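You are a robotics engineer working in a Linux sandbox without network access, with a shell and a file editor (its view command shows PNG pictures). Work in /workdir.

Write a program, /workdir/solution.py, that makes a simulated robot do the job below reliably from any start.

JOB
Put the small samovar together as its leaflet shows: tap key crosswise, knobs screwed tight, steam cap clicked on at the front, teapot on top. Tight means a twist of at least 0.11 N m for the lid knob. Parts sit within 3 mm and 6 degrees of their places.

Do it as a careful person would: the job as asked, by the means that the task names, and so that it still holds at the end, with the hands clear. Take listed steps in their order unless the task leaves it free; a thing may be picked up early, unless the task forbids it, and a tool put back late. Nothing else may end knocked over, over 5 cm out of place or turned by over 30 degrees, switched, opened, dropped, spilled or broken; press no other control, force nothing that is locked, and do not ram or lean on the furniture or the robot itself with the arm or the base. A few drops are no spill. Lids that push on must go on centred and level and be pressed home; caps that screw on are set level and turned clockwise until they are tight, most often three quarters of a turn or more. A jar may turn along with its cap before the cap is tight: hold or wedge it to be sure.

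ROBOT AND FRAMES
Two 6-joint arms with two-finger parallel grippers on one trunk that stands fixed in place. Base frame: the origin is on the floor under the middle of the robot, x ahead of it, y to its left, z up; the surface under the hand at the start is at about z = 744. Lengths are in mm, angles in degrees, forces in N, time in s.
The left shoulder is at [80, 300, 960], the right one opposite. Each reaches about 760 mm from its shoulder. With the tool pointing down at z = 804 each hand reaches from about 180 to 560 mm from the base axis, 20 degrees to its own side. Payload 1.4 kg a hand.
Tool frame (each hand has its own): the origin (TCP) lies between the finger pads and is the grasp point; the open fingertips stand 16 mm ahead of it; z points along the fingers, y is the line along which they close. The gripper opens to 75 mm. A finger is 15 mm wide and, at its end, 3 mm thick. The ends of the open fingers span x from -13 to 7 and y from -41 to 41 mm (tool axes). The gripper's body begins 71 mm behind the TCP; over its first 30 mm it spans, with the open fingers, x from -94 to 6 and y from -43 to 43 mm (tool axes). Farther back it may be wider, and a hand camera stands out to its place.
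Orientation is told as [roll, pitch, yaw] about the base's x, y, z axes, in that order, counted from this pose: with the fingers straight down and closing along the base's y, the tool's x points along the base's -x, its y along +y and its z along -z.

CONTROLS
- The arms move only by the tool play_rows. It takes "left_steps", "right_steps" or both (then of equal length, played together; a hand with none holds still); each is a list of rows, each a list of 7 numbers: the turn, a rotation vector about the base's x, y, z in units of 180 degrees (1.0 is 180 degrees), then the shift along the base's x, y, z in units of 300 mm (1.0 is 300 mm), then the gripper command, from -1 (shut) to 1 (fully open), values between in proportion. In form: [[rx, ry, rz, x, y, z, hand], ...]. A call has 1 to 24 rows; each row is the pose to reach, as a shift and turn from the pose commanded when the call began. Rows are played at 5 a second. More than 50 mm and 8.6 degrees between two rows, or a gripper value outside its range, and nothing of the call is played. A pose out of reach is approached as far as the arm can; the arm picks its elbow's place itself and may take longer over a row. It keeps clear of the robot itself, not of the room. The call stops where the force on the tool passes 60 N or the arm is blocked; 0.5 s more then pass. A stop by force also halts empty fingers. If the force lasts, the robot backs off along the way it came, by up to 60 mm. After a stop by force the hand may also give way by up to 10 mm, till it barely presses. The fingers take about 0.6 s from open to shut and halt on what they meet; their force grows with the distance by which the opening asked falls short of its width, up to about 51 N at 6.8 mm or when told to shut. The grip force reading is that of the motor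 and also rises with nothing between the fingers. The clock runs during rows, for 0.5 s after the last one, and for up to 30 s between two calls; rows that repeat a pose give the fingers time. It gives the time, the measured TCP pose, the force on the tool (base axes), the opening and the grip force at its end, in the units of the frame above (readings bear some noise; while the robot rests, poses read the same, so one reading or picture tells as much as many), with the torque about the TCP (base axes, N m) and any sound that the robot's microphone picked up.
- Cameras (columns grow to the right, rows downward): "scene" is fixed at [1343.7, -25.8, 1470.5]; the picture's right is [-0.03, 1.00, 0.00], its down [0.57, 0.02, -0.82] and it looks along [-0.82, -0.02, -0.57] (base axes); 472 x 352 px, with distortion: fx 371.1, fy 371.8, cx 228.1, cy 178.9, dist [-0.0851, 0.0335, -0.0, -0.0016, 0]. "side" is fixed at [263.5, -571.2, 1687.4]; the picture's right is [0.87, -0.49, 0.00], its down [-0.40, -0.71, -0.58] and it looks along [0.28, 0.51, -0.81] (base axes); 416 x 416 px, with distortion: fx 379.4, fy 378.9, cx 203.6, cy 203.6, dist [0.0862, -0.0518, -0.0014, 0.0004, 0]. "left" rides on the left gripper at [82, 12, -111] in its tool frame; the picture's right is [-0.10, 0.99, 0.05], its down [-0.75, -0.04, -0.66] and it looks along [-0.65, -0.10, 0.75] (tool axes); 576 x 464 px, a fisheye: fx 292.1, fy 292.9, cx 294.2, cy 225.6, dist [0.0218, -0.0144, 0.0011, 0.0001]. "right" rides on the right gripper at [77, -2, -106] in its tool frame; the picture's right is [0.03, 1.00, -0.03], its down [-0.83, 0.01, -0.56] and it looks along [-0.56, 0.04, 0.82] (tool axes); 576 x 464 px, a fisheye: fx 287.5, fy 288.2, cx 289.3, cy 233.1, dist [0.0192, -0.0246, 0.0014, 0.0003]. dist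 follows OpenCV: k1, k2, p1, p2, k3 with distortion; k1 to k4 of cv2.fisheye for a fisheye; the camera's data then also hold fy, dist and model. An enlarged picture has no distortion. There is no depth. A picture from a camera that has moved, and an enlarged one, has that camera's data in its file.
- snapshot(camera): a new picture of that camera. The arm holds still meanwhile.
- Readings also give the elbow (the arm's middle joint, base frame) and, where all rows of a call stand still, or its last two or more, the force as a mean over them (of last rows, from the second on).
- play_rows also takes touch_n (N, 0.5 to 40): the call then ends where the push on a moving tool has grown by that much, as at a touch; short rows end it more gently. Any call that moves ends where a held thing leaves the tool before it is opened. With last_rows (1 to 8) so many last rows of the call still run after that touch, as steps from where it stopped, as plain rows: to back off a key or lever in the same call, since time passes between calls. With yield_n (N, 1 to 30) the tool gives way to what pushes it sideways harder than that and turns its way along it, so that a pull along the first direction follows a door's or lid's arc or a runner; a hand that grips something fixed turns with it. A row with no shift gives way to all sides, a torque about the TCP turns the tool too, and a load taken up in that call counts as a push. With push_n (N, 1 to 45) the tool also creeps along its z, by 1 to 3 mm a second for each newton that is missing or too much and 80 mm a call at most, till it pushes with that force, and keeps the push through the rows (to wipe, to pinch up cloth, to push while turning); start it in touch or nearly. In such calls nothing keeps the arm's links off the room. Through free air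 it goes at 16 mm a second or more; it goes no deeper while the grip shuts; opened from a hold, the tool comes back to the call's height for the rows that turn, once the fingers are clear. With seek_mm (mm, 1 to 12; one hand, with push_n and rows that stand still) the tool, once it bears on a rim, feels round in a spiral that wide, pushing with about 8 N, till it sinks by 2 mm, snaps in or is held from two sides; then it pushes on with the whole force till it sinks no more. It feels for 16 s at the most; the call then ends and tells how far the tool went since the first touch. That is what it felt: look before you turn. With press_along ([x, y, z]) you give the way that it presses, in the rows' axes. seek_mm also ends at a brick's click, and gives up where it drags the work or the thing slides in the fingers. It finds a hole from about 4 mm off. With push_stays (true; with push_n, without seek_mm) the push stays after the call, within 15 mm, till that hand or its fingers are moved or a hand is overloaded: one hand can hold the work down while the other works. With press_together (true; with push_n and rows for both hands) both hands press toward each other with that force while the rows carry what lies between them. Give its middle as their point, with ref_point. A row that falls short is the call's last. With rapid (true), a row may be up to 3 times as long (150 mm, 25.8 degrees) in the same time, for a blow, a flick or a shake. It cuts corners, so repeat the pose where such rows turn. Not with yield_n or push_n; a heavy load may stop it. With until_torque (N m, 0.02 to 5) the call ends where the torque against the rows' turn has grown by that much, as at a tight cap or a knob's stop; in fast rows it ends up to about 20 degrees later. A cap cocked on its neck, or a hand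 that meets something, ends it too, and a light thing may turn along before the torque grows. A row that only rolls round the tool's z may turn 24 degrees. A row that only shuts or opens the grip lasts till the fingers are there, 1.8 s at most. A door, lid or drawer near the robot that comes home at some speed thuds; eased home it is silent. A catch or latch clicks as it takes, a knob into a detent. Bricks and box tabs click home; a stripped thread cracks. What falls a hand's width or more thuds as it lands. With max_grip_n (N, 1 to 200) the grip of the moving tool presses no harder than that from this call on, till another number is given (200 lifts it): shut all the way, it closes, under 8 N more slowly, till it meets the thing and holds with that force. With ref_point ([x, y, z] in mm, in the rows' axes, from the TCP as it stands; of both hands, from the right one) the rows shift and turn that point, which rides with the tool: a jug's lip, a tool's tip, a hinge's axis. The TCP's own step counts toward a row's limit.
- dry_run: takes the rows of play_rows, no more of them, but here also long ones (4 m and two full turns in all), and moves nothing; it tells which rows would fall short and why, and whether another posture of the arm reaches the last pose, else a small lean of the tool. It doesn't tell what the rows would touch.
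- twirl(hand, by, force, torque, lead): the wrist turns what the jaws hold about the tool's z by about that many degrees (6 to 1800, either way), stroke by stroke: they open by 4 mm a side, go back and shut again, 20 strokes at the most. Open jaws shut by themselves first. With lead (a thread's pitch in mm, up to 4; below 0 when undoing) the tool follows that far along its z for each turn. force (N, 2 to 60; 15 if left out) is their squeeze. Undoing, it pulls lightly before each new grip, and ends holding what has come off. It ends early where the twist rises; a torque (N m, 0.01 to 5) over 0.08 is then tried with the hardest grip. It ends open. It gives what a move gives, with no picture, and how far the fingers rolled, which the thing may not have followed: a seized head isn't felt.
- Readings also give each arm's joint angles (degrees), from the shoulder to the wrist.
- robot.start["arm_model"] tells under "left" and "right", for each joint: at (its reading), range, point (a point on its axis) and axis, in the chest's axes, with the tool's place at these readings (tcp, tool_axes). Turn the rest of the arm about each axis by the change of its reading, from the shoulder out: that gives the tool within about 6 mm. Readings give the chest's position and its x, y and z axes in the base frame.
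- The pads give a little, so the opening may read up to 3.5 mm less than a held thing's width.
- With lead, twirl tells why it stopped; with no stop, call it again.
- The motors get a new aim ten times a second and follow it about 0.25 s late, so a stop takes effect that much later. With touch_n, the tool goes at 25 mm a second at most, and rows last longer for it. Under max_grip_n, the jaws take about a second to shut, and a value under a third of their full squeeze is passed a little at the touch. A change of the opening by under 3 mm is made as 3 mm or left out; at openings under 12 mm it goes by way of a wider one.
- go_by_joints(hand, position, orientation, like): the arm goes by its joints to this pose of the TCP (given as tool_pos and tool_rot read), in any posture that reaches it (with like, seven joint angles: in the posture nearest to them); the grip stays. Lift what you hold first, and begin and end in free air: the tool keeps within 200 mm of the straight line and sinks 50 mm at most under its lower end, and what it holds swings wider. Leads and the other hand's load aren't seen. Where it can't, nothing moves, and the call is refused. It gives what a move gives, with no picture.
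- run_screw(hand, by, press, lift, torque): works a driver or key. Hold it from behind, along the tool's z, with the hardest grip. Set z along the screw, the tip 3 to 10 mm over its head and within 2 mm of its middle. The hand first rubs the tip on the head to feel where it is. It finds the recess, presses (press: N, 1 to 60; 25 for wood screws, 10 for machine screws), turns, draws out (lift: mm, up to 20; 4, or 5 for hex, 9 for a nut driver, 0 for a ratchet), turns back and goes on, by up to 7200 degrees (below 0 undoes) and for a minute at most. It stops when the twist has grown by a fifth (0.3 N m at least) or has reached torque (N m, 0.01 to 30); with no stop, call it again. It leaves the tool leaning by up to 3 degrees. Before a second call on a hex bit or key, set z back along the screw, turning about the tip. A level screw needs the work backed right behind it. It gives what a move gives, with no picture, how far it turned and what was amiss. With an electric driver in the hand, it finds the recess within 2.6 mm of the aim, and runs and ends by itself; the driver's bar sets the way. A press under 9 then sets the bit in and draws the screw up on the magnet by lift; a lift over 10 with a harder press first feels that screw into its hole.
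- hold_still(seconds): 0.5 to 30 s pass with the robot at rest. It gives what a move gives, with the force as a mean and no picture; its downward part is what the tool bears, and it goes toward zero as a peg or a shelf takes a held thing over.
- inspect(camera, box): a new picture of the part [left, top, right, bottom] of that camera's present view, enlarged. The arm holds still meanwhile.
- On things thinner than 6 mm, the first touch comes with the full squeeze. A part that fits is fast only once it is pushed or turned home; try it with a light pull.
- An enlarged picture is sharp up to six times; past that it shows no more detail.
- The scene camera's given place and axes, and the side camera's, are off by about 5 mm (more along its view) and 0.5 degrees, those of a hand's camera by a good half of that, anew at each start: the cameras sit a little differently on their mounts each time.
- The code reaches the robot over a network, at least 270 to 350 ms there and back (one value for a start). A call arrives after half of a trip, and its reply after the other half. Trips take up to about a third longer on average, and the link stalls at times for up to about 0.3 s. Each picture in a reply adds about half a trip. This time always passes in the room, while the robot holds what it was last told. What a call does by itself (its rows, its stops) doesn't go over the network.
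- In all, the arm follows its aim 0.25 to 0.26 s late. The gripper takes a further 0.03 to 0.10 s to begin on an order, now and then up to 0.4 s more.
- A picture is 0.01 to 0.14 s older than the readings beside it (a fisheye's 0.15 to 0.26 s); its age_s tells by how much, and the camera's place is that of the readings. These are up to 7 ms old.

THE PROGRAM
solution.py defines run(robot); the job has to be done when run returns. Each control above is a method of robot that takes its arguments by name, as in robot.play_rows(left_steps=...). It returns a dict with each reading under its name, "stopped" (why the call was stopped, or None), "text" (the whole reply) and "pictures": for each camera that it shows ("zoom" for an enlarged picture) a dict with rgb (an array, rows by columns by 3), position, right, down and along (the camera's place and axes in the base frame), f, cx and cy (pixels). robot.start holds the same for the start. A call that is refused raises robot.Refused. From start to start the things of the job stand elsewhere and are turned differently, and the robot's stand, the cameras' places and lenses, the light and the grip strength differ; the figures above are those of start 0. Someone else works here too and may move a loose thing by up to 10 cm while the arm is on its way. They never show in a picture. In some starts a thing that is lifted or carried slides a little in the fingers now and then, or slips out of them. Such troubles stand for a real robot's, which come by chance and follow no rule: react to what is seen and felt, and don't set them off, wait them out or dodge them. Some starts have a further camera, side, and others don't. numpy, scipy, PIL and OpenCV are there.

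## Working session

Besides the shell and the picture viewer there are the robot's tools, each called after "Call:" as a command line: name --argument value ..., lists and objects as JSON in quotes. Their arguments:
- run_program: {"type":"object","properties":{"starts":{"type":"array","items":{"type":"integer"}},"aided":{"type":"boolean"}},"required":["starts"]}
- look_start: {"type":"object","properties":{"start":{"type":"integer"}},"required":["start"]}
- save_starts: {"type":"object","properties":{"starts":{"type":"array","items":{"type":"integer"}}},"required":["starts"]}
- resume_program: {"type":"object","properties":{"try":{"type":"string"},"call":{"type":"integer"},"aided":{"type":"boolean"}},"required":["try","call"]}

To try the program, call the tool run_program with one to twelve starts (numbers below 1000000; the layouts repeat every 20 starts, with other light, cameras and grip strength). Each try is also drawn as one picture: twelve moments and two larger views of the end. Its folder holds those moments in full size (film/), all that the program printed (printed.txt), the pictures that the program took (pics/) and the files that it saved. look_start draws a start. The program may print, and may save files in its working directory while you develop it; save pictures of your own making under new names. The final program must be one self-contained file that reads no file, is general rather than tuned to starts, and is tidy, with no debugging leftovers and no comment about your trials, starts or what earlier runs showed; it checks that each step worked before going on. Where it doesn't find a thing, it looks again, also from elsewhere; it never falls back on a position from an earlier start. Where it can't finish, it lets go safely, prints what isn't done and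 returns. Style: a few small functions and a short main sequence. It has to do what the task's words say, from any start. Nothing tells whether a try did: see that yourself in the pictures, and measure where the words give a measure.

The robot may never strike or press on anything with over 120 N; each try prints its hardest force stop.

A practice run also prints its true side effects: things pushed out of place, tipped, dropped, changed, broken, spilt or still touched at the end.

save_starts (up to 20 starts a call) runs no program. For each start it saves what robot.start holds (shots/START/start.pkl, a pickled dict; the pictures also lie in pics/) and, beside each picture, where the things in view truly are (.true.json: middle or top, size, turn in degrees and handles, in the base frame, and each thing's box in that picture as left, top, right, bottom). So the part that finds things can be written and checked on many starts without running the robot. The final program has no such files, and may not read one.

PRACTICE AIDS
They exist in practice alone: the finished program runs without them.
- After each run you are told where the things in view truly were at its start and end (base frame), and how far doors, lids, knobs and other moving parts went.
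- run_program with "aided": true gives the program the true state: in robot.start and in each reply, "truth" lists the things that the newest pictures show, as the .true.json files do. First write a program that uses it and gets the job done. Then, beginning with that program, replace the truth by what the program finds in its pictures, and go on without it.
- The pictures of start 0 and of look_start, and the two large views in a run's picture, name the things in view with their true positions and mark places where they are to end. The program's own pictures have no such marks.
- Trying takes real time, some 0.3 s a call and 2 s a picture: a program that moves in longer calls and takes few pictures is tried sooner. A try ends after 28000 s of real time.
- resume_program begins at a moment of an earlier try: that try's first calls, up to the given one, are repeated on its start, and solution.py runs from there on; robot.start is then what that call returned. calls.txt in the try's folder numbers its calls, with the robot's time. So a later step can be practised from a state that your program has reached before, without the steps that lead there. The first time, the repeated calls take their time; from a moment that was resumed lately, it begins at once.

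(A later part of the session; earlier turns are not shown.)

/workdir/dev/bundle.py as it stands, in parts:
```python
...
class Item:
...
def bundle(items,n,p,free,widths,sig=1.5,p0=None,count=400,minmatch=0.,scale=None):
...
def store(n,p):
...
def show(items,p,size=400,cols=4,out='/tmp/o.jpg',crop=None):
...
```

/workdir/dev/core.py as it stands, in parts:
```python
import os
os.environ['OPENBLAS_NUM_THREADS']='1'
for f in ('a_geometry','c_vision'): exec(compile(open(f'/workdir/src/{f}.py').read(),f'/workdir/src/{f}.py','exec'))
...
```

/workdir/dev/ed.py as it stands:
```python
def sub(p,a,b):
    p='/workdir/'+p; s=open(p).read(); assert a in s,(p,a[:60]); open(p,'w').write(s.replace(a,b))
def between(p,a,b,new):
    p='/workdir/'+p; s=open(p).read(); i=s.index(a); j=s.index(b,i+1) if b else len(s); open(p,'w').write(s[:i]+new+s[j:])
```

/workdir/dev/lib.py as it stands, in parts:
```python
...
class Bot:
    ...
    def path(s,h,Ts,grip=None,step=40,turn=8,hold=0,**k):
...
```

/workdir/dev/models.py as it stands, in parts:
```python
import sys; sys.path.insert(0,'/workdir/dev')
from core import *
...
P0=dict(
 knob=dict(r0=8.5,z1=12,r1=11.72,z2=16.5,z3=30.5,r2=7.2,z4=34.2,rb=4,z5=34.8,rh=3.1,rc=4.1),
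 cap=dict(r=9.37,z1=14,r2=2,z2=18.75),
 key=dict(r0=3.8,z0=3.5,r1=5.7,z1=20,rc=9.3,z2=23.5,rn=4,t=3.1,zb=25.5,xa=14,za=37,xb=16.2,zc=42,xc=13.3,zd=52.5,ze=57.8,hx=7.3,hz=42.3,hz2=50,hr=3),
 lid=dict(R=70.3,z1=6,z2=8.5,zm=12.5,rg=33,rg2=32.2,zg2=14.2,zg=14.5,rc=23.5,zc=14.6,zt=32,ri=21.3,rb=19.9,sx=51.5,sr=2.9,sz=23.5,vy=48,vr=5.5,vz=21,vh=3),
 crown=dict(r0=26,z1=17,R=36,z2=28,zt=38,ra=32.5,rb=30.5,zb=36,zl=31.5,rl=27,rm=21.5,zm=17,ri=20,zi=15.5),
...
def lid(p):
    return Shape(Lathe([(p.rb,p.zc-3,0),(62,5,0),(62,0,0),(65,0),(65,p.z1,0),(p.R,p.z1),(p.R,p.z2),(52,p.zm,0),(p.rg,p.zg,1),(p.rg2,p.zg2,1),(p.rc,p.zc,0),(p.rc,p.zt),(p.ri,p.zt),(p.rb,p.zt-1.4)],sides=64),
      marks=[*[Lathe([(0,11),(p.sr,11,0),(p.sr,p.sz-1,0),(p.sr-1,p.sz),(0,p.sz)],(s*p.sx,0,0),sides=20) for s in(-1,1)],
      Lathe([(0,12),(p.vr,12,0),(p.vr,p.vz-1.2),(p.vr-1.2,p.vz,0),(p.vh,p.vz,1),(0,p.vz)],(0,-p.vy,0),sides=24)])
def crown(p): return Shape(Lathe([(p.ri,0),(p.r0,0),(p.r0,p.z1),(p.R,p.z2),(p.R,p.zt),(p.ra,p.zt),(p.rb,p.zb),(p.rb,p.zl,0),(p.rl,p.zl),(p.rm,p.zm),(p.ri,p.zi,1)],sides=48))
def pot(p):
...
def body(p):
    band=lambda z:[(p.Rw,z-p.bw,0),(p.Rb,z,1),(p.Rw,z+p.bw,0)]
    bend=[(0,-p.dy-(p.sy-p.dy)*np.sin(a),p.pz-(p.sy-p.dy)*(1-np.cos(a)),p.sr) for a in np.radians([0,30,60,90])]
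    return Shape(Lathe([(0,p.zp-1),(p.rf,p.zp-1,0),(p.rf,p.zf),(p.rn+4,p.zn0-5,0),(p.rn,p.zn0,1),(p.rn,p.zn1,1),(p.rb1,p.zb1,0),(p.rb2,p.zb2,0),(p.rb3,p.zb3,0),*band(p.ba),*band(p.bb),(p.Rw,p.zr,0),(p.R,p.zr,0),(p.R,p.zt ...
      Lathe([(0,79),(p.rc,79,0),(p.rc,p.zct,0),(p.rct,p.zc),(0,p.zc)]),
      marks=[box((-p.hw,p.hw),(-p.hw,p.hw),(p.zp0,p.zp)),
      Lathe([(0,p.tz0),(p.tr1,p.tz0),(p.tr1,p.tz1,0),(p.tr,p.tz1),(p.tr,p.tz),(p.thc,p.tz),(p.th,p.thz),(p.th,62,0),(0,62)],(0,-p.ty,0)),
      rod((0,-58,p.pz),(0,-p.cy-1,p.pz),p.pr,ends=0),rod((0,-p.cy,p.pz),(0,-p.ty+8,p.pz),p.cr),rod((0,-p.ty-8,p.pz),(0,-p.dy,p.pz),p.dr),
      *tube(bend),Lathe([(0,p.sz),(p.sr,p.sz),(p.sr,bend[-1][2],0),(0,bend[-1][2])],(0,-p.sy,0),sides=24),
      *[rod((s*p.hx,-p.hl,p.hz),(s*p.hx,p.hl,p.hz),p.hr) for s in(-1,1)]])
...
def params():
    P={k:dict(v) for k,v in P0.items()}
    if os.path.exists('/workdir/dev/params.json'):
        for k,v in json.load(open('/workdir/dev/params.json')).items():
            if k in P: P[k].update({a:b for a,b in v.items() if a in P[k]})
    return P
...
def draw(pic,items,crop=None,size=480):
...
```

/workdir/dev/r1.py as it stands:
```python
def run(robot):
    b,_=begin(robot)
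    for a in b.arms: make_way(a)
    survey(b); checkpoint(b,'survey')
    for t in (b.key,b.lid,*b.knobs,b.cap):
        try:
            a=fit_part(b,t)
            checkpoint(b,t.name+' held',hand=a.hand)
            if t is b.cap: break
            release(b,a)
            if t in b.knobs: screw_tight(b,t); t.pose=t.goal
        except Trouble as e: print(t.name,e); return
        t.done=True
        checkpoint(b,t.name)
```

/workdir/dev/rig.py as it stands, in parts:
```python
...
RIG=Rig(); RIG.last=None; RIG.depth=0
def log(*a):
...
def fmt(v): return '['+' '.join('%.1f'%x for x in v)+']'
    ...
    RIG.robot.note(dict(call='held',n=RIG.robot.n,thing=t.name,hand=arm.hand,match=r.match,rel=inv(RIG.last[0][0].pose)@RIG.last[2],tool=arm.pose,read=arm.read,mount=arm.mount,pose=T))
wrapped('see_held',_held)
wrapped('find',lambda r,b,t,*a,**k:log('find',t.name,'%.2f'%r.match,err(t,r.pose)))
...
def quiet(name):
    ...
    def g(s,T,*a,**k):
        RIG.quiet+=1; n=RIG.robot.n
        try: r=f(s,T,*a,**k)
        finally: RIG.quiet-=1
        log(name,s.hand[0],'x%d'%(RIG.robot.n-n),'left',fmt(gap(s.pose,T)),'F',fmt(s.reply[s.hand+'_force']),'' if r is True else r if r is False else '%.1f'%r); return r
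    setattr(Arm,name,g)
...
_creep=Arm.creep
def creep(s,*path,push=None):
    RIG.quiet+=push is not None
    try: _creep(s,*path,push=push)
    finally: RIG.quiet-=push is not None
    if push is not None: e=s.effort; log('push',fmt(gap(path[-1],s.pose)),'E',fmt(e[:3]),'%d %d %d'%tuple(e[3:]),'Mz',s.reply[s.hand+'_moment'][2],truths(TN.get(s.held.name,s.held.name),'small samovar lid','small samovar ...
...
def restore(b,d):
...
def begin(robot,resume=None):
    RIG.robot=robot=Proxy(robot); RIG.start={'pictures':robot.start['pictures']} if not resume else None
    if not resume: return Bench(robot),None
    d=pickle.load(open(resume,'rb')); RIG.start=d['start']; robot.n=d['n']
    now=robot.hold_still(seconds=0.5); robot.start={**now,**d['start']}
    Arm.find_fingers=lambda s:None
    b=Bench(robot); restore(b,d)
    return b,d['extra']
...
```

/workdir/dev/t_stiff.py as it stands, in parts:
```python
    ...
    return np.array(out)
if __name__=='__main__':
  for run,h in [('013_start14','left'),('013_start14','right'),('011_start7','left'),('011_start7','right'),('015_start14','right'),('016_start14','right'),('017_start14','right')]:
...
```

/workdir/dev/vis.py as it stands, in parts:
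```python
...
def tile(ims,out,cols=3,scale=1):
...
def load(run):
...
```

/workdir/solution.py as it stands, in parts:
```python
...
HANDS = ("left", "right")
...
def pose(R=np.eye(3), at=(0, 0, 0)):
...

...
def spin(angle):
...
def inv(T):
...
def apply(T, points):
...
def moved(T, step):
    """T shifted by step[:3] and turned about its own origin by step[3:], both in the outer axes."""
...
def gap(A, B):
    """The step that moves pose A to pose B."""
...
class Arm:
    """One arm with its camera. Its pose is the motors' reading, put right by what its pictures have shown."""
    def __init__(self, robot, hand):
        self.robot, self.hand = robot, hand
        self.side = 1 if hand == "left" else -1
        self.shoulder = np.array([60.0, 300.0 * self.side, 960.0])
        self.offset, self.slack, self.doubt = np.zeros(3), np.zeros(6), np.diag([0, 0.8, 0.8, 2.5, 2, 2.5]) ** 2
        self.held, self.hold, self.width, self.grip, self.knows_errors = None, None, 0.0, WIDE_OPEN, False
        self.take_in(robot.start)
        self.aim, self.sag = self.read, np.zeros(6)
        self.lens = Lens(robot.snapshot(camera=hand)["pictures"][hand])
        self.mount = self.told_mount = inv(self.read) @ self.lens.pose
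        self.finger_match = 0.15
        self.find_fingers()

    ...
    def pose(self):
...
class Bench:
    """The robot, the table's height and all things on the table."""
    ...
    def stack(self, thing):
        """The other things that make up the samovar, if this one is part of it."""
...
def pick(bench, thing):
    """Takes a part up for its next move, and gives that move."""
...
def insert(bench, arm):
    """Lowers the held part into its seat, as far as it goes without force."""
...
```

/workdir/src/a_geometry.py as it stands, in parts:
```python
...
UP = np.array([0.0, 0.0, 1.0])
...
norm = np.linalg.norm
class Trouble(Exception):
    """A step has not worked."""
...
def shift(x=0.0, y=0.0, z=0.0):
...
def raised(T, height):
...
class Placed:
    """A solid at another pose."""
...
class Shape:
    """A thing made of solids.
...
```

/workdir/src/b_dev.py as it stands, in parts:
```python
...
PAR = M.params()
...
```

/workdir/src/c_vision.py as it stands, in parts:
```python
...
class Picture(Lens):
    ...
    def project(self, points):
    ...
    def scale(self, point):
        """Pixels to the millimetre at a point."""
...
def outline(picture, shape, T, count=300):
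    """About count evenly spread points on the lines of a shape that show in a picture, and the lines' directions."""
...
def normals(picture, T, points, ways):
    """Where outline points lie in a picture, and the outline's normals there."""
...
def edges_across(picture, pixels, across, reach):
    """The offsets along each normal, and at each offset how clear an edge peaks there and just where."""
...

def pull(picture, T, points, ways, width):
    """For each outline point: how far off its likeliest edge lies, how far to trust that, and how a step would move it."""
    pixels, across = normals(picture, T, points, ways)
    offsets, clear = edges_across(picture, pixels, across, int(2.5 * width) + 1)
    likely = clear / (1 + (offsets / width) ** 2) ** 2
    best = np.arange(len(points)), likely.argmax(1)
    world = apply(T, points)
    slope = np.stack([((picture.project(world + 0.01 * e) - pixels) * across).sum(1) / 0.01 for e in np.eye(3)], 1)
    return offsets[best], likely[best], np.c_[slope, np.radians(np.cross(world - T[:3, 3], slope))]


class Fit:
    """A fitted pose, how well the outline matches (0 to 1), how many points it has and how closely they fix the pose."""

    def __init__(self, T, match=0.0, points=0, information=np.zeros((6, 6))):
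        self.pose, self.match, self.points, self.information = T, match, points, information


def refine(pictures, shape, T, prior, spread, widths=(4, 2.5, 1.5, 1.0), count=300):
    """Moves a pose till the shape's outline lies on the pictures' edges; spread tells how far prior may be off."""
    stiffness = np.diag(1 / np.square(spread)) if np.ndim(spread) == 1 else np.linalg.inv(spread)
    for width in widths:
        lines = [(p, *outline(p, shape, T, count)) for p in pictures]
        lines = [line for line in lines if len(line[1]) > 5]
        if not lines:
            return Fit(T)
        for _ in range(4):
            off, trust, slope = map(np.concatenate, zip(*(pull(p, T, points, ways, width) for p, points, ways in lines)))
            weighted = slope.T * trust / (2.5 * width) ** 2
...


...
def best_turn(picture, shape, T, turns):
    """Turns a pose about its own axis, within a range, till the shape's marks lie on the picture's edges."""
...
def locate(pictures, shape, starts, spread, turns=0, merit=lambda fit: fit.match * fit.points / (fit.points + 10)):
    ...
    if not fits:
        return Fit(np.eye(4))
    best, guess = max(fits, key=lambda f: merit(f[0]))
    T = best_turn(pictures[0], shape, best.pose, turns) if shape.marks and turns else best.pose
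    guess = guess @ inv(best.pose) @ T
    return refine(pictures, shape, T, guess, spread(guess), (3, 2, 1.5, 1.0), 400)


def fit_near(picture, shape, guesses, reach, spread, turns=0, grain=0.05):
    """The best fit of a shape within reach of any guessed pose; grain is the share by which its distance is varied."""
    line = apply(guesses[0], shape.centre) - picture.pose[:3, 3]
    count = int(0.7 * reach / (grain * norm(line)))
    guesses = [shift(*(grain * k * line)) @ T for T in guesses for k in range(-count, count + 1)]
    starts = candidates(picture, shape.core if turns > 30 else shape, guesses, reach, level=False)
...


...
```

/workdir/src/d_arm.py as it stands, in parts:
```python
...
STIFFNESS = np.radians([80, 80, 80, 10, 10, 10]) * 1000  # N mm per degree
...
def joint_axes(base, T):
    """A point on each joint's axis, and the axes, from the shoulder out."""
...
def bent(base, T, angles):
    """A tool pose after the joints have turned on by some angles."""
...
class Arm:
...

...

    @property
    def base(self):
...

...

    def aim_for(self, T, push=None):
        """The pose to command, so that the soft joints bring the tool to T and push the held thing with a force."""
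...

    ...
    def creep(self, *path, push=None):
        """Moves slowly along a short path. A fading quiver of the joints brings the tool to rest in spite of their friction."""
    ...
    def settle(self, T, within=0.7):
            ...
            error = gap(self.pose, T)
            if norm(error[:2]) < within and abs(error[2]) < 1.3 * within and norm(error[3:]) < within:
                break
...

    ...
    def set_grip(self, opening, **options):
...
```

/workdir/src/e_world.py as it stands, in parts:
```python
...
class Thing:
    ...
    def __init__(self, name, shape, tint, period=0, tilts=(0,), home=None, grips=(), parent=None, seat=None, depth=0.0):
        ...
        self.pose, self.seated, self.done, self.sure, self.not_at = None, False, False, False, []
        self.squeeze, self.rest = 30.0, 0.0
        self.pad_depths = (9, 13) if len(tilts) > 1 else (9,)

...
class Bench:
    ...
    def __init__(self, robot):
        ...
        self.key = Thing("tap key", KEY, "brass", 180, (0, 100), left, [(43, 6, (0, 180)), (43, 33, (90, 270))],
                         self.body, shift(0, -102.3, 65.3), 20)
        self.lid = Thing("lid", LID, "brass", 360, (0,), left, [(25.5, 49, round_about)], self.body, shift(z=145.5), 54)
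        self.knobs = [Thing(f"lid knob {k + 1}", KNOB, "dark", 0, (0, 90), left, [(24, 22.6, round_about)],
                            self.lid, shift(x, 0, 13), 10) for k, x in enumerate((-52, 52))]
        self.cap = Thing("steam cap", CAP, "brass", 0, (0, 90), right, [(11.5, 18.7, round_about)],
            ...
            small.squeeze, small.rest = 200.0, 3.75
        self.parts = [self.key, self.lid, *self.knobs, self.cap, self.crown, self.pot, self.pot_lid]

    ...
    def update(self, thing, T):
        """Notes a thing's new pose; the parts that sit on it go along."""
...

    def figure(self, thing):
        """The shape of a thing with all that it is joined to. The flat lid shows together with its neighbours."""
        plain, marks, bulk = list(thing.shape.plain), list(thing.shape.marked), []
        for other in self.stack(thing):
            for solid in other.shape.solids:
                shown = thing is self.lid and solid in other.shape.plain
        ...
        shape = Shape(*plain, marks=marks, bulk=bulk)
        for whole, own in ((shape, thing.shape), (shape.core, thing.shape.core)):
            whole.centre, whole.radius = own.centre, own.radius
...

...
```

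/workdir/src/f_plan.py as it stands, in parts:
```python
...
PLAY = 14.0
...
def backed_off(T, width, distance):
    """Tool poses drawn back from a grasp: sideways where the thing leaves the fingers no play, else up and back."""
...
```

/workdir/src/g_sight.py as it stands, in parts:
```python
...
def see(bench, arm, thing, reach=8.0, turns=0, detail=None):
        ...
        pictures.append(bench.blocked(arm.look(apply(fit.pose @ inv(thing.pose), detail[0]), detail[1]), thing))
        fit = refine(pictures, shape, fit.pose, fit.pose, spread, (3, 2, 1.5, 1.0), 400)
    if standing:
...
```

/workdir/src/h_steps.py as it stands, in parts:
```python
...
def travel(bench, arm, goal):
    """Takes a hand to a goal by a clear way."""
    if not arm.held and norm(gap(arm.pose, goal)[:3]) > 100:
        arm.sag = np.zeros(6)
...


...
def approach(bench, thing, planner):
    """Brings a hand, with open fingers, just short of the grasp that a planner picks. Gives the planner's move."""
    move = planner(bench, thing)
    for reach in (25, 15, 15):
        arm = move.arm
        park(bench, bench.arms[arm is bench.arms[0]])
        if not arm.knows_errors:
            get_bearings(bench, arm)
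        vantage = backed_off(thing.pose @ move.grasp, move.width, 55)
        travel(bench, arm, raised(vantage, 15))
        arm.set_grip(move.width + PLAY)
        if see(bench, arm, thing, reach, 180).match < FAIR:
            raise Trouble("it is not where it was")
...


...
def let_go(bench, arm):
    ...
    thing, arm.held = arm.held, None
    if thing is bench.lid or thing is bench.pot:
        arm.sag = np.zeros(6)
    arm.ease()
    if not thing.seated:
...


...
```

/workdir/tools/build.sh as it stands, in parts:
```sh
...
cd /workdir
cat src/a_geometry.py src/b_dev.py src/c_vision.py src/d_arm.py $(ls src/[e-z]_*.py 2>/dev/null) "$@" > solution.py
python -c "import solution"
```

View /tmp/o.jpg

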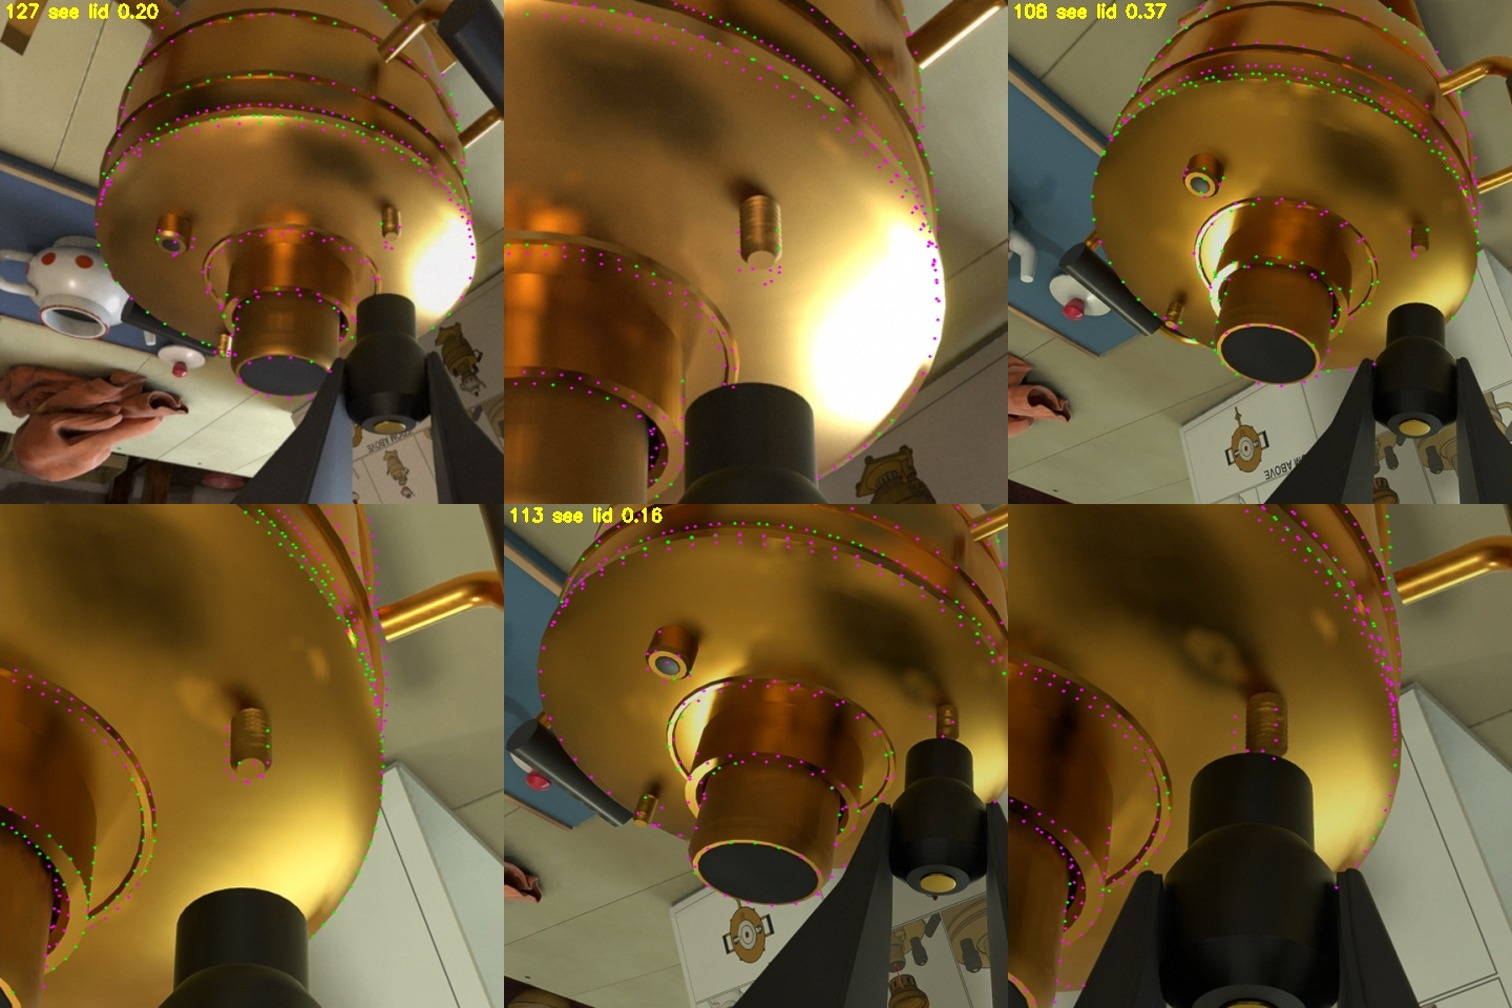

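```bash
cd /workdir && cat > /tmp/e.py <<'E'
import sys,json; sys.path.insert(0,'/workdir/dev')
from ed import *
C='src/c_vision.py'; M='dev/models.py'
between(C,'def pull(','class Fit:','''def slopes(picture, T, points, pixels, across):
    """By how many pixels each part of a step would move the outline points along their normals."""
    world = apply(T, points)
    slope = np.stack([((picture.project(world + 0.01 * e) - pixels) * across).sum(1) / 0.01 for e in np.eye(3)], 1)
    return np.c_[slope, np.radians(np.cross(world - T[:3, 3], slope))]


def trust_in(clear, off, width):
    return clear / (1 + (off / width) ** 2) ** 2


def pull(picture, T, points, ways, width):
    """For each outline point: how far off its likeliest edge lies, how far to trust that, and how a step would move it."""
    pixels, across = normals(picture, T, points, ways)
    offsets, clear = edges_across(picture, pixels, across, int(2.5 * width) + 1)
    likely = trust_in(clear, offsets, width)
    best = np.arange(len(points)), likely.argmax(1)
    return offsets[best], likely[best], slopes(picture, T, points, pixels, across)


''')
sub(C,'''def refine(''','''def firmness(spread):
    return np.diag(1 / np.square(spread)) if np.ndim(spread) == 1 else np.linalg.inv(spread)


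def explore(pictures, shape, T, prior, spread, scatter):
    """The best of many quick fits that begin at poses round T, with outlines scattered by about so many pixels."""
    reach, stiffness, tables = int(6 * scatter) + 4, firmness(spread), []
    for picture in pictures:
        points, ways = outline(picture, shape, T, 320 // len(pictures))
        if len(points) > 5:
            pixels, across = normals(picture, T, points, ways)
            tables.append((*edges_across(picture, pixels, across, reach), slopes(picture, T, points, pixels, across)))
    if not tables:
        return T
    offsets, clear, slope = map(np.concatenate, zip(*tables))
    each, grid, squares = np.arange(len(slope)), np.arange(-reach, reach + 1), slope[:, :, None] * slope[:, None]
    steps = np.random.default_rng(0).multivariate_normal(np.zeros(6), np.linalg.inv(squares.mean(0) / scatter ** 2 + stiffness), 120)
    steps *= np.linspace(0, 1, len(steps))[:, None] ** 0.3
    for width in np.geomspace(0.7 * scatter + 0.6, 1.3, 3):
        likeliest = (clear[:, None] * np.float32(trust_in(1, grid - grid[:, None], width))).argmax(2)
        for _ in range(3):
            at = steps @ slope.T
            edge = each, likeliest[each, np.clip(np.round(at).astype(int) + reach, 0, 2 * reach)]
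            off, strain = offsets[edge] - at, gap(T, prior) - steps
            trust = trust_in(clear[edge], off, width)
            weight = trust / (2.5 * width) ** 2
            steps += np.linalg.solve(np.tensordot(weight, squares, 1) + stiffness, ((weight * off) @ slope + strain @ stiffness)[..., None])[..., 0]
    return moved(T, steps[(trust.mean(1) - 0.003 * (strain @ stiffness * strain).sum(1)).argmax()])


def refine(''')
sub(C,'''    stiffness = np.diag(1 / np.square(spread)) if np.ndim(spread) == 1 else np.linalg.inv(spread)
    for width in widths:''','''    stiffness = firmness(spread)
    for width in widths:''')
between(C,'    best, guess = max(fits','def fit_near(','''    best, guess = max(fits, key=lambda f: merit(f[0]))
    scatter = np.clip(0.02 * shape.radius * pictures[0].scale(best.pose[:3, 3]), 1.5, 5)
    T = rough = explore(pictures[:1], shape.core if turns > 30 else shape, best.pose, guess, spread(guess), scatter)
    if shape.marks and turns:
        T = best_turn(pictures[0], shape, rough, turns)
        guess = guess @ spin(gap(rough, T)[5])
    T = explore(pictures, shape, T, guess, spread(guess), max(scatter / 2, 1.5))
    return refine(pictures, shape, T, guess, spread(guess), (1.5, 1.0), 400)


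''')
sub(M,"(p.rct,p.zc),(0,p.zc)","(p.rct,p.zc),(p.rcd,p.zc,1),(0,p.zc)")
sub('src/g_sight.py',"fit = refine(pictures, shape, fit.pose, fit.pose, spread, (3, 2, 1.5, 1.0), 400)","fit = refine(pictures, shape, explore(pictures, shape, fit.pose, fit.pose, spread, 2.5), fit.pose, spread, (1.5, 1.0), 400)")
E
cat > dev/replay.py <<'E'
import os; os.environ['OPENBLAS_NUM_THREADS']='1'
import sys,glob,time; sys.path[:0]=['/workdir/dev','/workdir']
os.makedirs('/tmp/rp',exist_ok=True); os.chdir('/tmp/rp')
import solution as S
from solution import *
from vis import tile
S.save_fit=lambda *a:None; S.log=lambda *a:None
def entries(path):
    with open(path,'rb') as f:
        while 1:
            try: yield pickle.load(f)
            except (EOFError,pickle.UnpicklingError): return
def dec(p): return {**p,'rgb':cv2.imdecode(p['rgb'],1)}
class Fake:
    n=0; truth=None
    def note(s,e): pass
    def snapshot(s,camera): return {'pictures':{camera:dec(s.snaps[camera])}}
    def inspect(s,**k): s.last=s.queue.pop(0) if s.queue else s.last; return {'pictures':{'zoom':dec(s.last)}}
Arm.find_fingers=lambda s:None
def cases(runs,pick=lambda c:True):
    for f in sorted(sum((glob.glob(f'/workdir/runs/{r.replace("_","_start")}{"" if "_" in r else "*"}/log.pks') for r in runs),[])):
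        R=Fake(); R.snaps={}; pics=[]; b=None
        for e in entries(f):
            R.truth=e.get('truth') or R.truth
            if e['call']=='snapshot': R.snaps[e['cam']]=e['pic']; R.start={**e['st'],'pictures':{}}
            if e['call']=='inspect': pics=pics[-5:]+[e]
            if e['call']=='case':
                k=HANDS.index(e['hand']); e['thing']=e['args'][0] if e['fn']!='see_held' else e['before']['arms'][k]['held']
                e['id']=f.split('/')[3].replace('start','')+':%d'%e['after']['n']; e['seated']=e['before']['things'][e['thing']]['seated']
                if not pick(e): continue
                RIG.robot=R; b=b or Bench(R); N=restore(b,e['before']); R.queue=[p['pic'] for p in pics if p['n']>e['before']['n']]
                t=time.process_time()
                e['fit']=getattr(S,e['fn'])(b,b.arms[k],*[N[a] if isinstance(a,str) else a for a in e['args']],**e['kw'])
                e['time']=time.process_time()-t; e['last']=RIG.last; e['b']=b; e['arm']=b.arms[k]; e['obj']=N[e['thing']]; e['truth']=R.truth
                yield e
def overlay(e,k=0,size=500):
    pics,shape,T=e['last']; im=M.draw(pics[k],[(shape,T)],size=size); cv2.putText(im,'%s %.2f'%(e['id'],e['fit'].match),(4,16),0,.55,(255,255,0),2); return im
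if __name__=='__main__':
    G={}
    for e in cases(sys.argv[1].split(','),eval('lambda c:'+(sys.argv[2] if len(sys.argv)>2 else 'True'))):
        G.setdefault((e['fn'],e['thing'].rstrip('12 '),e['seated']),[]).append((e['match'],e['fit'].match,e['time'],e['id']))
    for k,v in sorted(G.items()):
        a=np.array([x[:3] for x in v]); print(*k,len(v),'old %.3f new %.3f t %.1f'%tuple(a.mean(0)),'worst',*['%s %.2f'%(x[3],x[1]) for x in sorted(v,key=lambda x:x[1])[:3]])
E
python /tmp/e.py && tools/build.sh dev/rig.py dev/r1.py && python dev/replay.py 020
cat > /tmp/a.py <<'E'
import sys; sys.path.insert(0,'/workdir/dev')
from replay import *
ims=[]
for e in cases(['020_14','020_3'],lambda c:c['id'] in('020_14:127','020_3:113') or c['thing']=='samovar' and c['id'].startswith('020_3') and 68<c['after']['n']<74):
    p=e['last'][0][0]; print(e['id'],p.rgb.shape); ims.append(cv2.resize(p.rgb,(750,750),interpolation=cv2.INTER_CUBIC))
tile(ims[:2],'/tmp/o.jpg',2)
E
python /tmp/a.py
```

```text
see lid False 10 old 0.529 new 0.527 t 0.6 worst 020_8:101 0.41 020_8:98 0.50 020_8:66 0.50
see lid True 3 old 0.241 new 0.358 t 0.4 worst 020_14:127 0.35 020_3:108 0.36 020_3:113 0.36
see lid knob False 6 old 0.605 new 0.603 t 0.1 worst 020_14:116 0.58 020_14:113 0.59 020_14:109 0.60
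see samovar False 22 old 0.434 new 0.450 t 0.7 worst 020_14:104 0.39 020_14:106 0.40 020_8:115 0.40
see tap key False 6 old 0.477 new 0.484 t 0.1 worst 020_3:27 0.45 020_14:24 0.46 020_8:28 0.48
see_held lid False 11 old 0.461 new 0.472 t 0.1 worst 020_8:113 0.36 020_8:106 0.39 020_14:77 0.42
see_held lid knob False 5 old 0.594 new 0.591 t 0.1 worst 020_14:125 0.54 020_14:123 0.58 020_3:106 0.60
see_held tap key False 9 old 0.461 new 0.469 t 0.1 worst 020_14:32 0.43 020_3:34 0.43 020_14:34 0.45
020_14:127 (576, 576, 3)
020_3:113 (576, 576, 3)
```

View /tmp/o.jpg

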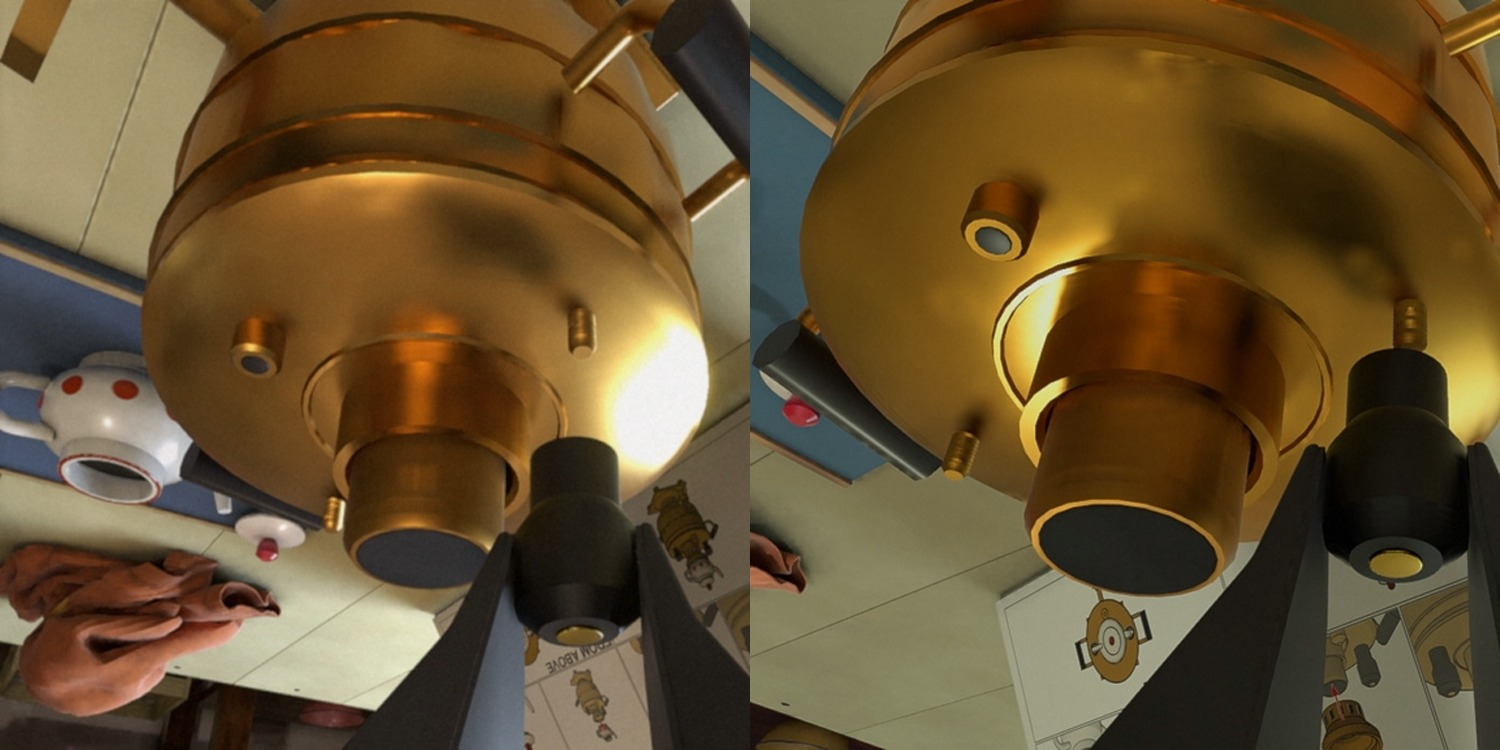

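```bash
cd /workdir && cat >> dev/models.py <<'E'
def joint(p,which):
    d=vars(p); L,B=(f(NS(**{k[2:]:v for k,v in d.items() if k[:2]==c})) for f,c in((lid,'l.'),(body,'b.')))
    if which=='lid': return L
    if which=='body': return B
    if which=='covered': return Shape(*B.plain,marks=B.marked,bulk=[Placed(s,shift(z=d['l.seat'])) for s in L.solids])
    return Shape(*L.plain,*[Placed(s,shift(z=-d['l.seat'])) for s in B.plain],marks=L.marked)
P0['lid'].update(seat=145.5,sc=1.,sr2=2.,vr2=4.3,vc=1.2)
E
python - <<'E'
import sys,json; sys.path.insert(0,'/workdir/dev')
from ed import *
M='dev/models.py'
sub(M,"(p.Rb,z,1),(p.Rw,z+p.bw,0)]","(p.Rb,z,1),(p.Rw,z+p.bw,1)]")
sub(M,"(p.Rw,z-p.bw,0)","(p.Rw,z-1,0)")
sub(M,"(p.sr,p.sz-1,0),(p.sr-1,p.sz)","(p.sr,p.sz-p.sc,0),(p.sr2,p.sz)")
sub(M,"(p.vr,p.vz-1.2),(p.vr-1.2,p.vz,0)","(p.vr,p.vz-p.vc,0),(p.vr2,p.vz,1)")
sub(M,"(p.Rw,p.zr,0),(p.R,p.zr,0),(p.R,p.zt)","(p.Rw,p.zt)")
p=json.load(open('/workdir/dev/params.json')); p['lid'].update(sz=22.7,vr2=4.7); p['body'].update(zc=199,rct=17.5,zct=195.5,Rb=71.6,bw=1); json.dump(p,open('/workdir/dev/params.json','w'))
sub('src/e_world.py','shift(z=145.5)',"shift(z=PAR['lid']['seat'])")
E
tools/build.sh dev/rig.py dev/r1.py
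cat > dev/cal2.py <<'E'
import sys; sys.path.insert(0,'/workdir/dev')
from replay import cases
from bundle import *
runs=sys.argv[1].split(','); P=params(); items=[]
for e in cases(runs,lambda c:c['thing'] in('lid','samovar') and (c['seated'] or c['after']['n']%int(sys.argv[2])==0)):
    if e['fit'].match<.27: continue
    pics,shape,T=e['last']; b=e['b']
    which=('stack' if e['seated'] else 'lid') if e['thing']=='lid' else 'covered' if b.lid.seated else 'body'
    for p in pics: p.blockers=p.blockers+[(t.shape,T@inv(e['obj'].pose)@t.pose) for t in b.stack(e['obj']) if t not in(b.lid,b.body)]
    items.append(Item(pics,'joint',T,T,[30,30,30,*[.7 if e['fn']=='see' else 3]*2,5],(which,),3 if which=='stack' else 1,e['id'])); items[-1].match=e['fit'].match
p={**{'l.'+k:v for k,v in P['lid'].items()},**{'b.'+k:v for k,v in P['body'].items()}}
free=[k for k in p if k not in 'l.R l.z1 l.zm l.zc b.R b.zr b.zn1 b.zi b.fx b.fr b.zc'.split()]
def rep(): print({w:round(np.mean([i.match for i in items if i.args==(w,)]),3) for w in('lid','body','covered','stack')})
rep(); p=bundle(items,'joint',p,free,(2,1.5,1.5,1.2,1,1,1,1),sig=1.); rep()
for n,c in(('lid','l.'),('body','b.')): store(n,{k[2:]:v for k,v in p.items() if k[:2]==c})
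show([i for i in items if i.args==('stack',)][:3],p,500,3)
E
python dev/cal2.py 020 1
```

```text
{'lid': np.float64(0.498), 'body': np.float64(0.468), 'covered': np.float64(0.409), 'stack': np.float64(0.376)}
joint match 0.531 46 / 46 l.z2=9.03 l.rg=33.52 l.rg2=32.29 l.zg2=14.02 l.zg=14.16 l.rc=24.41 l.zt=30.98 l.ri=21.53 l.rb=20.02 l.sx=52.71 l.sr=2.81 l.sz=22.95 l.vy=47.89 l.vr=5.40 l.vz=21.10 l.vh=2.89 l.seat=146.04 l.sc=1.41(0.3) l.sr2=1.98 l.vr2=4.47 l.vc=0.94(0.2) b.zt=151.88 b.Ri=63.43 b.Rw=70.26 b.rb3=69.84 b.zb3=86.20(0.6) b.rb2=62.38(0.3) b.zb2=65.24(0.4) b.rb1=45.11(0.8) b.zb1=50.68(0.7) b.rn=26.85(0.7) b.zn0=30.37(0.7) b.rf=45.99 b.zp=17.57(0.2) b.zf=17.56(0.3) b.rc=18.92 b.rct=16.99 b.zct=195.65(0.6) b.rcd=15.76 b.hw=53.84 b.zp0=11.33(0.2) b.ty=102.04 b.tr=11.54 b.tz=85.59(0.2) b.tz1=61.49(0.2) b.tr1=8.80(0.3) b.tz0=55.88(0.6) b.thc=7.28 b.th=6.28 b.thz=84.46(0.2) b.pz=72.63(0.2) b.pr=5.99 b.cr=7.08 b.cy=86.98(0.2) b.sy=129.87(0.2) b.sr=4.61 b.sz=49.26(0.3) b.dy=117.69(0.2) b.dr=5.38 b.hx=98.26 b.hz=135.97(0.2) b.hr=7.16 b.hl=24.90 b.ba=107.37(0.2) b.bb=137.32 b.Rb=71.41 b.bw=0.87
{'lid': np.float64(0.564), 'body': np.float64(0.513), 'covered': np.float64(0.426), 'stack': np.float64(0.498)}
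```

View /tmp/o.jpg

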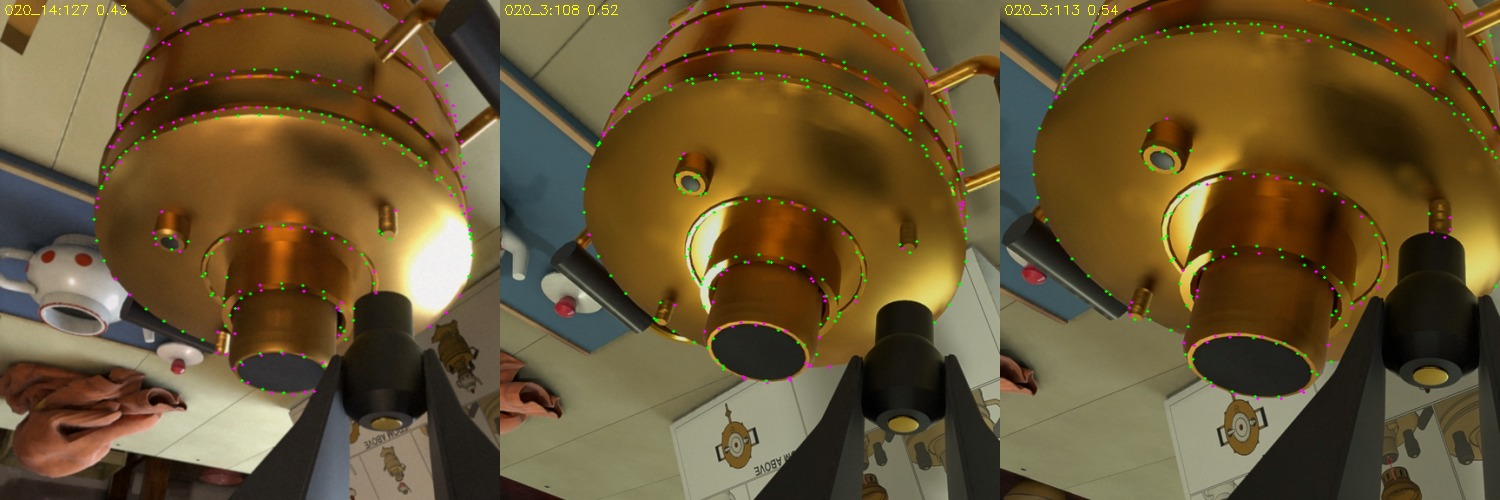

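```bash
cd /workdir && cat > /tmp/e.py <<'E'
import sys,json; sys.path.insert(0,'/workdir/dev')
from ed import *
D='src/d_arm.py'; F='src/f_plan.py'; G='src/g_sight.py'; H='src/h_steps.py'; W='src/e_world.py'; R='dev/rig.py'; M='dev/models.py'
between(W,'    def figure(','        for whole, own in','''    def figure(self, thing):
        """The shape of a thing, hidden in part by all that it is joined to."""
        bulk = [Placed(solid, inv(thing.pose) @ other.pose) for other in self.stack(thing) for solid in other.shape.solids]
        shape = Shape(*thing.shape.plain, marks=thing.shape.marked, bulk=bulk)
''')
sub(W,'(-52, 52)','(-52.6, 52.6)'); sub(W,'-102.3, 65.3','-102.1, 65.6')
sub(W,"self.squeeze, self.rest = 30.0, 0.0","self.squeeze, self.rest, self.weight = 30.0, 0.0, 0.15")
sub(W,"        self.parts = [self.key","        self.lid.weight, self.crown.weight, self.pot.weight = 1.7, 0.5, 0.9\n        self.parts = [self.key")
between(D,'    def aim_for(','    @property','''    def aim_for(self, T, push=0):
        """The pose to command, so that the soft joints bring the tool to T, bear the held thing and push it with a force."""
        angles = -self.slack
        if self.held:
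            points, axes = joint_axes(self.base, T)
            force = push + self.held.weight * UP * (not self.held.seated)
            angles = angles + (np.cross((T @ self.hold)[:3, 3] - points, force) * axes).sum(1) / STIFFNESS
        return moved(shift(*-self.offset) @ bent(self.base, T, angles), self.sag)

''')
sub(D,'push=None','push=0')
sub(H,'''    if thing is bench.lid or thing is bench.pot:
        arm.sag = np.zeros(6)
''','')
sub(R,"def creep(s,*path,push=None):","def creep(s,*path,push=None):\n    if push is None: return _creep(s,*path)")
sub(R,"'F',fmt(s.reply[s.hand+'_force']),''","'sag',fmt(s.sag[:3]),''")
sub(H,'''    if not arm.held and norm(''','''    if norm(''')
sub(H,'''        move = planner(bench, thing)
        change = gap(vantage, backed_off(thing.pose @ move.grasp, move.width, 55))
        if move.arm is arm and norm(change[3:]) < 25 and abs(move.width + PLAY - arm.grip) < 12:
            break
''','''        if norm(gap(expected, thing.pose)) < 5:
            break
        move = planner(bench, thing)
''')
sub(H,'''        vantage = backed_off(thing.pose @ move.grasp, move.width, 55)
        travel(bench, arm, raised(vantage, 15))
''','''        expected = thing.pose
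        travel(bench, arm, raised(backed_off(expected @ move.grasp, move.width, 55), 15))
''')
sub(H,'''    for reach in (25, 15, 15):''','''    for reach in (25, 15, 15, 15):''')
sub(H,'''    arm.set_grip(move.width + PLAY)
    travel(bench, arm, backed_off''','''    else:
        raise Trouble("it does not lie still")
    travel(bench, arm, backed_off''')
E
python /tmp/e.py; tools/build.sh dev/rig.py dev/r1.py;  python dev/replay.py 020 "c['thing']=='lid'"
```

```text
see lid False 10 old 0.529 new 0.583 t 0.6 worst 020_8:101 0.47 020_8:98 0.57 020_8:66 0.57
see lid True 3 old 0.241 new 0.598 t 0.4 worst 020_14:127 0.58 020_3:108 0.60 020_3:113 0.61
see_held lid False 11 old 0.461 new 0.540 t 0.1 worst 020_8:113 0.42 020_8:106 0.46 020_14:77 0.49
```

Call:
run_program --starts '[14,3,8]' --aided true

```text
start 14: the program ran to its end; ended at 667 s after 252 calls; force stops 0; side effects: sv vent is still touched; picture: runs/021_start14/film.png
truly, at the start (base frame, mm): small samovar middle [388.0, -85.0, 835.0], turned -98.0 degrees; tap key middle [297.0, 127.0, 774.0], turned 140.0 degrees; small samovar lid middle [453.0, 208.0, 761.0], turned -144.0 degrees; samovar crown middle [494.0, -296.0, 764.0], turned 6.0 degrees; spotted teapot middle [377.0, -339.0, 775.0], turned 174.0 degrees; spotted teapot lid middle [490.0, -439.0, 760.0], turned -6.0 degrees; lid knob middle [287.0, 247.0, 762.0], turned -36.0 degrees; lid knob middle [295.0, 173.0, 762.0], turned -72.0 degrees; steam cap middle [279.0, -309.0, 754.0], turned 153.0 degrees; samovar lid board middle [376.0, 189.0, 751.0], turned -85.0 degrees; teapot board middle [373.0, -370.0, 742.0], turned -85.0 degrees
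truly, at the end (base frame, mm): small samovar middle [394.0, -84.0, 835.0], turned -96.0 degrees; tap key middle [324.0, -76.0, 830.0], turned 84.0 degrees; small samovar lid middle [427.0, -88.0, 897.0], turned -93.0 degrees; samovar crown middle [494.0, -296.0, 764.0], turned 6.0 degrees; spotted teapot middle [377.0, -339.0, 775.0], turned 174.0 degrees; spotted teapot lid middle [490.0, -439.0, 760.0], turned -6.0 degrees; lid knob middle [424.0, -141.0, 914.0], turned -64.0 degrees; lid knob middle [431.0, -35.0, 915.0], turned -143.0 degrees; steam cap middle [380.0, -85.0, 905.0], turned -162.0 degrees; samovar lid board middle [377.0, 190.0, 751.0], turned -85.0 degrees; teapot board middle [373.0, -370.0, 742.0], turned -85.0 degrees

start 3: the program ran to its end; ended at 628 s after 244 calls; force stops 0; side effects: sv vent is still touched; picture: runs/021_start3/film.png
truly, at the start (base frame, mm): small samovar middle [460.0, 107.0, 837.0], turned -90.0 degrees; tap key middle [342.0, 247.0, 775.0], turned 42.0 degrees; small samovar lid middle [443.0, 376.0, 762.0], turned 47.0 degrees; samovar crown middle [597.0, -61.0, 765.0], turned -136.0 degrees; spotted teapot middle [470.0, -164.0, 776.0], turned -134.0 degrees; spotted teapot lid middle [567.0, -158.0, 761.0], turned -170.0 degrees; lid knob middle [254.0, 389.0, 758.0], turned -162.0 degrees; lid knob middle [323.0, 341.0, 764.0], turned -162.0 degrees; steam cap middle [387.0, -127.0, 756.0], turned -36.0 degrees; teapot board middle [490.0, -147.0, 743.0], turned -79.0 degrees; orange t-shirt middle [613.0, -417.0, 769.0], its own corners (two of the hem, then the upper outer ends) [[632.0, -494.0, 739.0], [610.0, -424.0, 739.0], [701.0, -351.0, 739.0], [547.0, -485.0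, 739.0]], the middle of its top edge [620.0, -330.0, 742.0], 21% lying open; samovar lid board middle [395.0, 349.0, 752.0], turned -81.0 degrees
truly, at the end (base frame, mm): small samovar middle [460.0, 107.0, 837.0], turned -90.0 degrees; tap key middle [391.0, 106.0, 832.0], turned 91.0 degrees; small samovar lid middle [494.0, 107.0, 899.0], turned -88.0 degrees; samovar crown middle [597.0, -61.0, 765.0], turned -136.0 degrees; spotted teapot middle [470.0, -164.0, 776.0], turned -134.0 degrees; spotted teapot lid middle [567.0, -158.0, 761.0], turned -170.0 degrees; lid knob middle [496.0, 54.0, 917.0], turned 91.0 degrees; lid knob middle [492.0, 160.0, 917.0], turned 31.0 degrees; steam cap middle [446.0, 105.0, 907.0], turned 14.0 degrees; samovar lid board middle [395.0, 349.0, 752.0], turned -81.0 degrees; teapot board middle [490.0, -147.0, 743.0], turned -79.0 degrees; samovar leaflet middle [809.0, -20.0, 870.0], turned -71.0 degrees

start 8: the program ran to its end; ended at 475 s after 179 calls; force stops 0; side effects: none; picture: runs/021_start8/film.png
truly, at the start (base frame, mm): small samovar middle [459.0, -144.0, 830.0], turned -79.0 degrees; tap key middle [332.0, 97.0, 768.0], turned 34.0 degrees; small samovar lid middle [500.0, 194.0, 755.0], turned 166.0 degrees; samovar crown middle [500.0, -348.0, 758.0], turned -93.0 degrees; spotted teapot middle [376.0, -357.0, 769.0], turned 16.0 degrees; spotted teapot lid middle [497.0, -424.0, 754.0], turned 83.0 degrees; lid knob middle [364.0, 253.0, 757.0], turned 129.0 degrees; lid knob middle [358.0, 165.0, 751.0], turned 8.0 degrees; steam cap middle [328.0, -279.0, 749.0], turned -76.0 degrees; samovar lid board middle [439.0, 178.0, 745.0], turned -94.0 degrees; teapot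 board middle [379.0, -358.0, 736.0], turned -107.0 degrees
truly, at the end (base frame, mm): small samovar middle [459.0, -144.0, 830.0], turned -79.0 degrees; tap key middle [390.0, -157.0, 825.0], turned -79.0 degrees; small samovar lid middle [490.0, -139.0, 891.0], turned -81.0 degrees; samovar crown middle [500.0, -348.0, 758.0], turned -93.0 degrees; spotted teapot middle [376.0, -357.0, 769.0], turned 16.0 degrees; spotted teapot lid middle [497.0, -424.0, 754.0], turned 83.0 degrees; lid knob middle [482.0, -87.0, 910.0], turned -10.0 degrees; lid knob middle [358.0, 167.0, 751.0], turned 97.0 degrees; steam cap middle [328.0, -279.0, 749.0], turned -76.0 degrees; samovar lid board middle [439.0, 178.0, 745.0], turned -94.0 degrees
lid knob 2 it is not where it was
```

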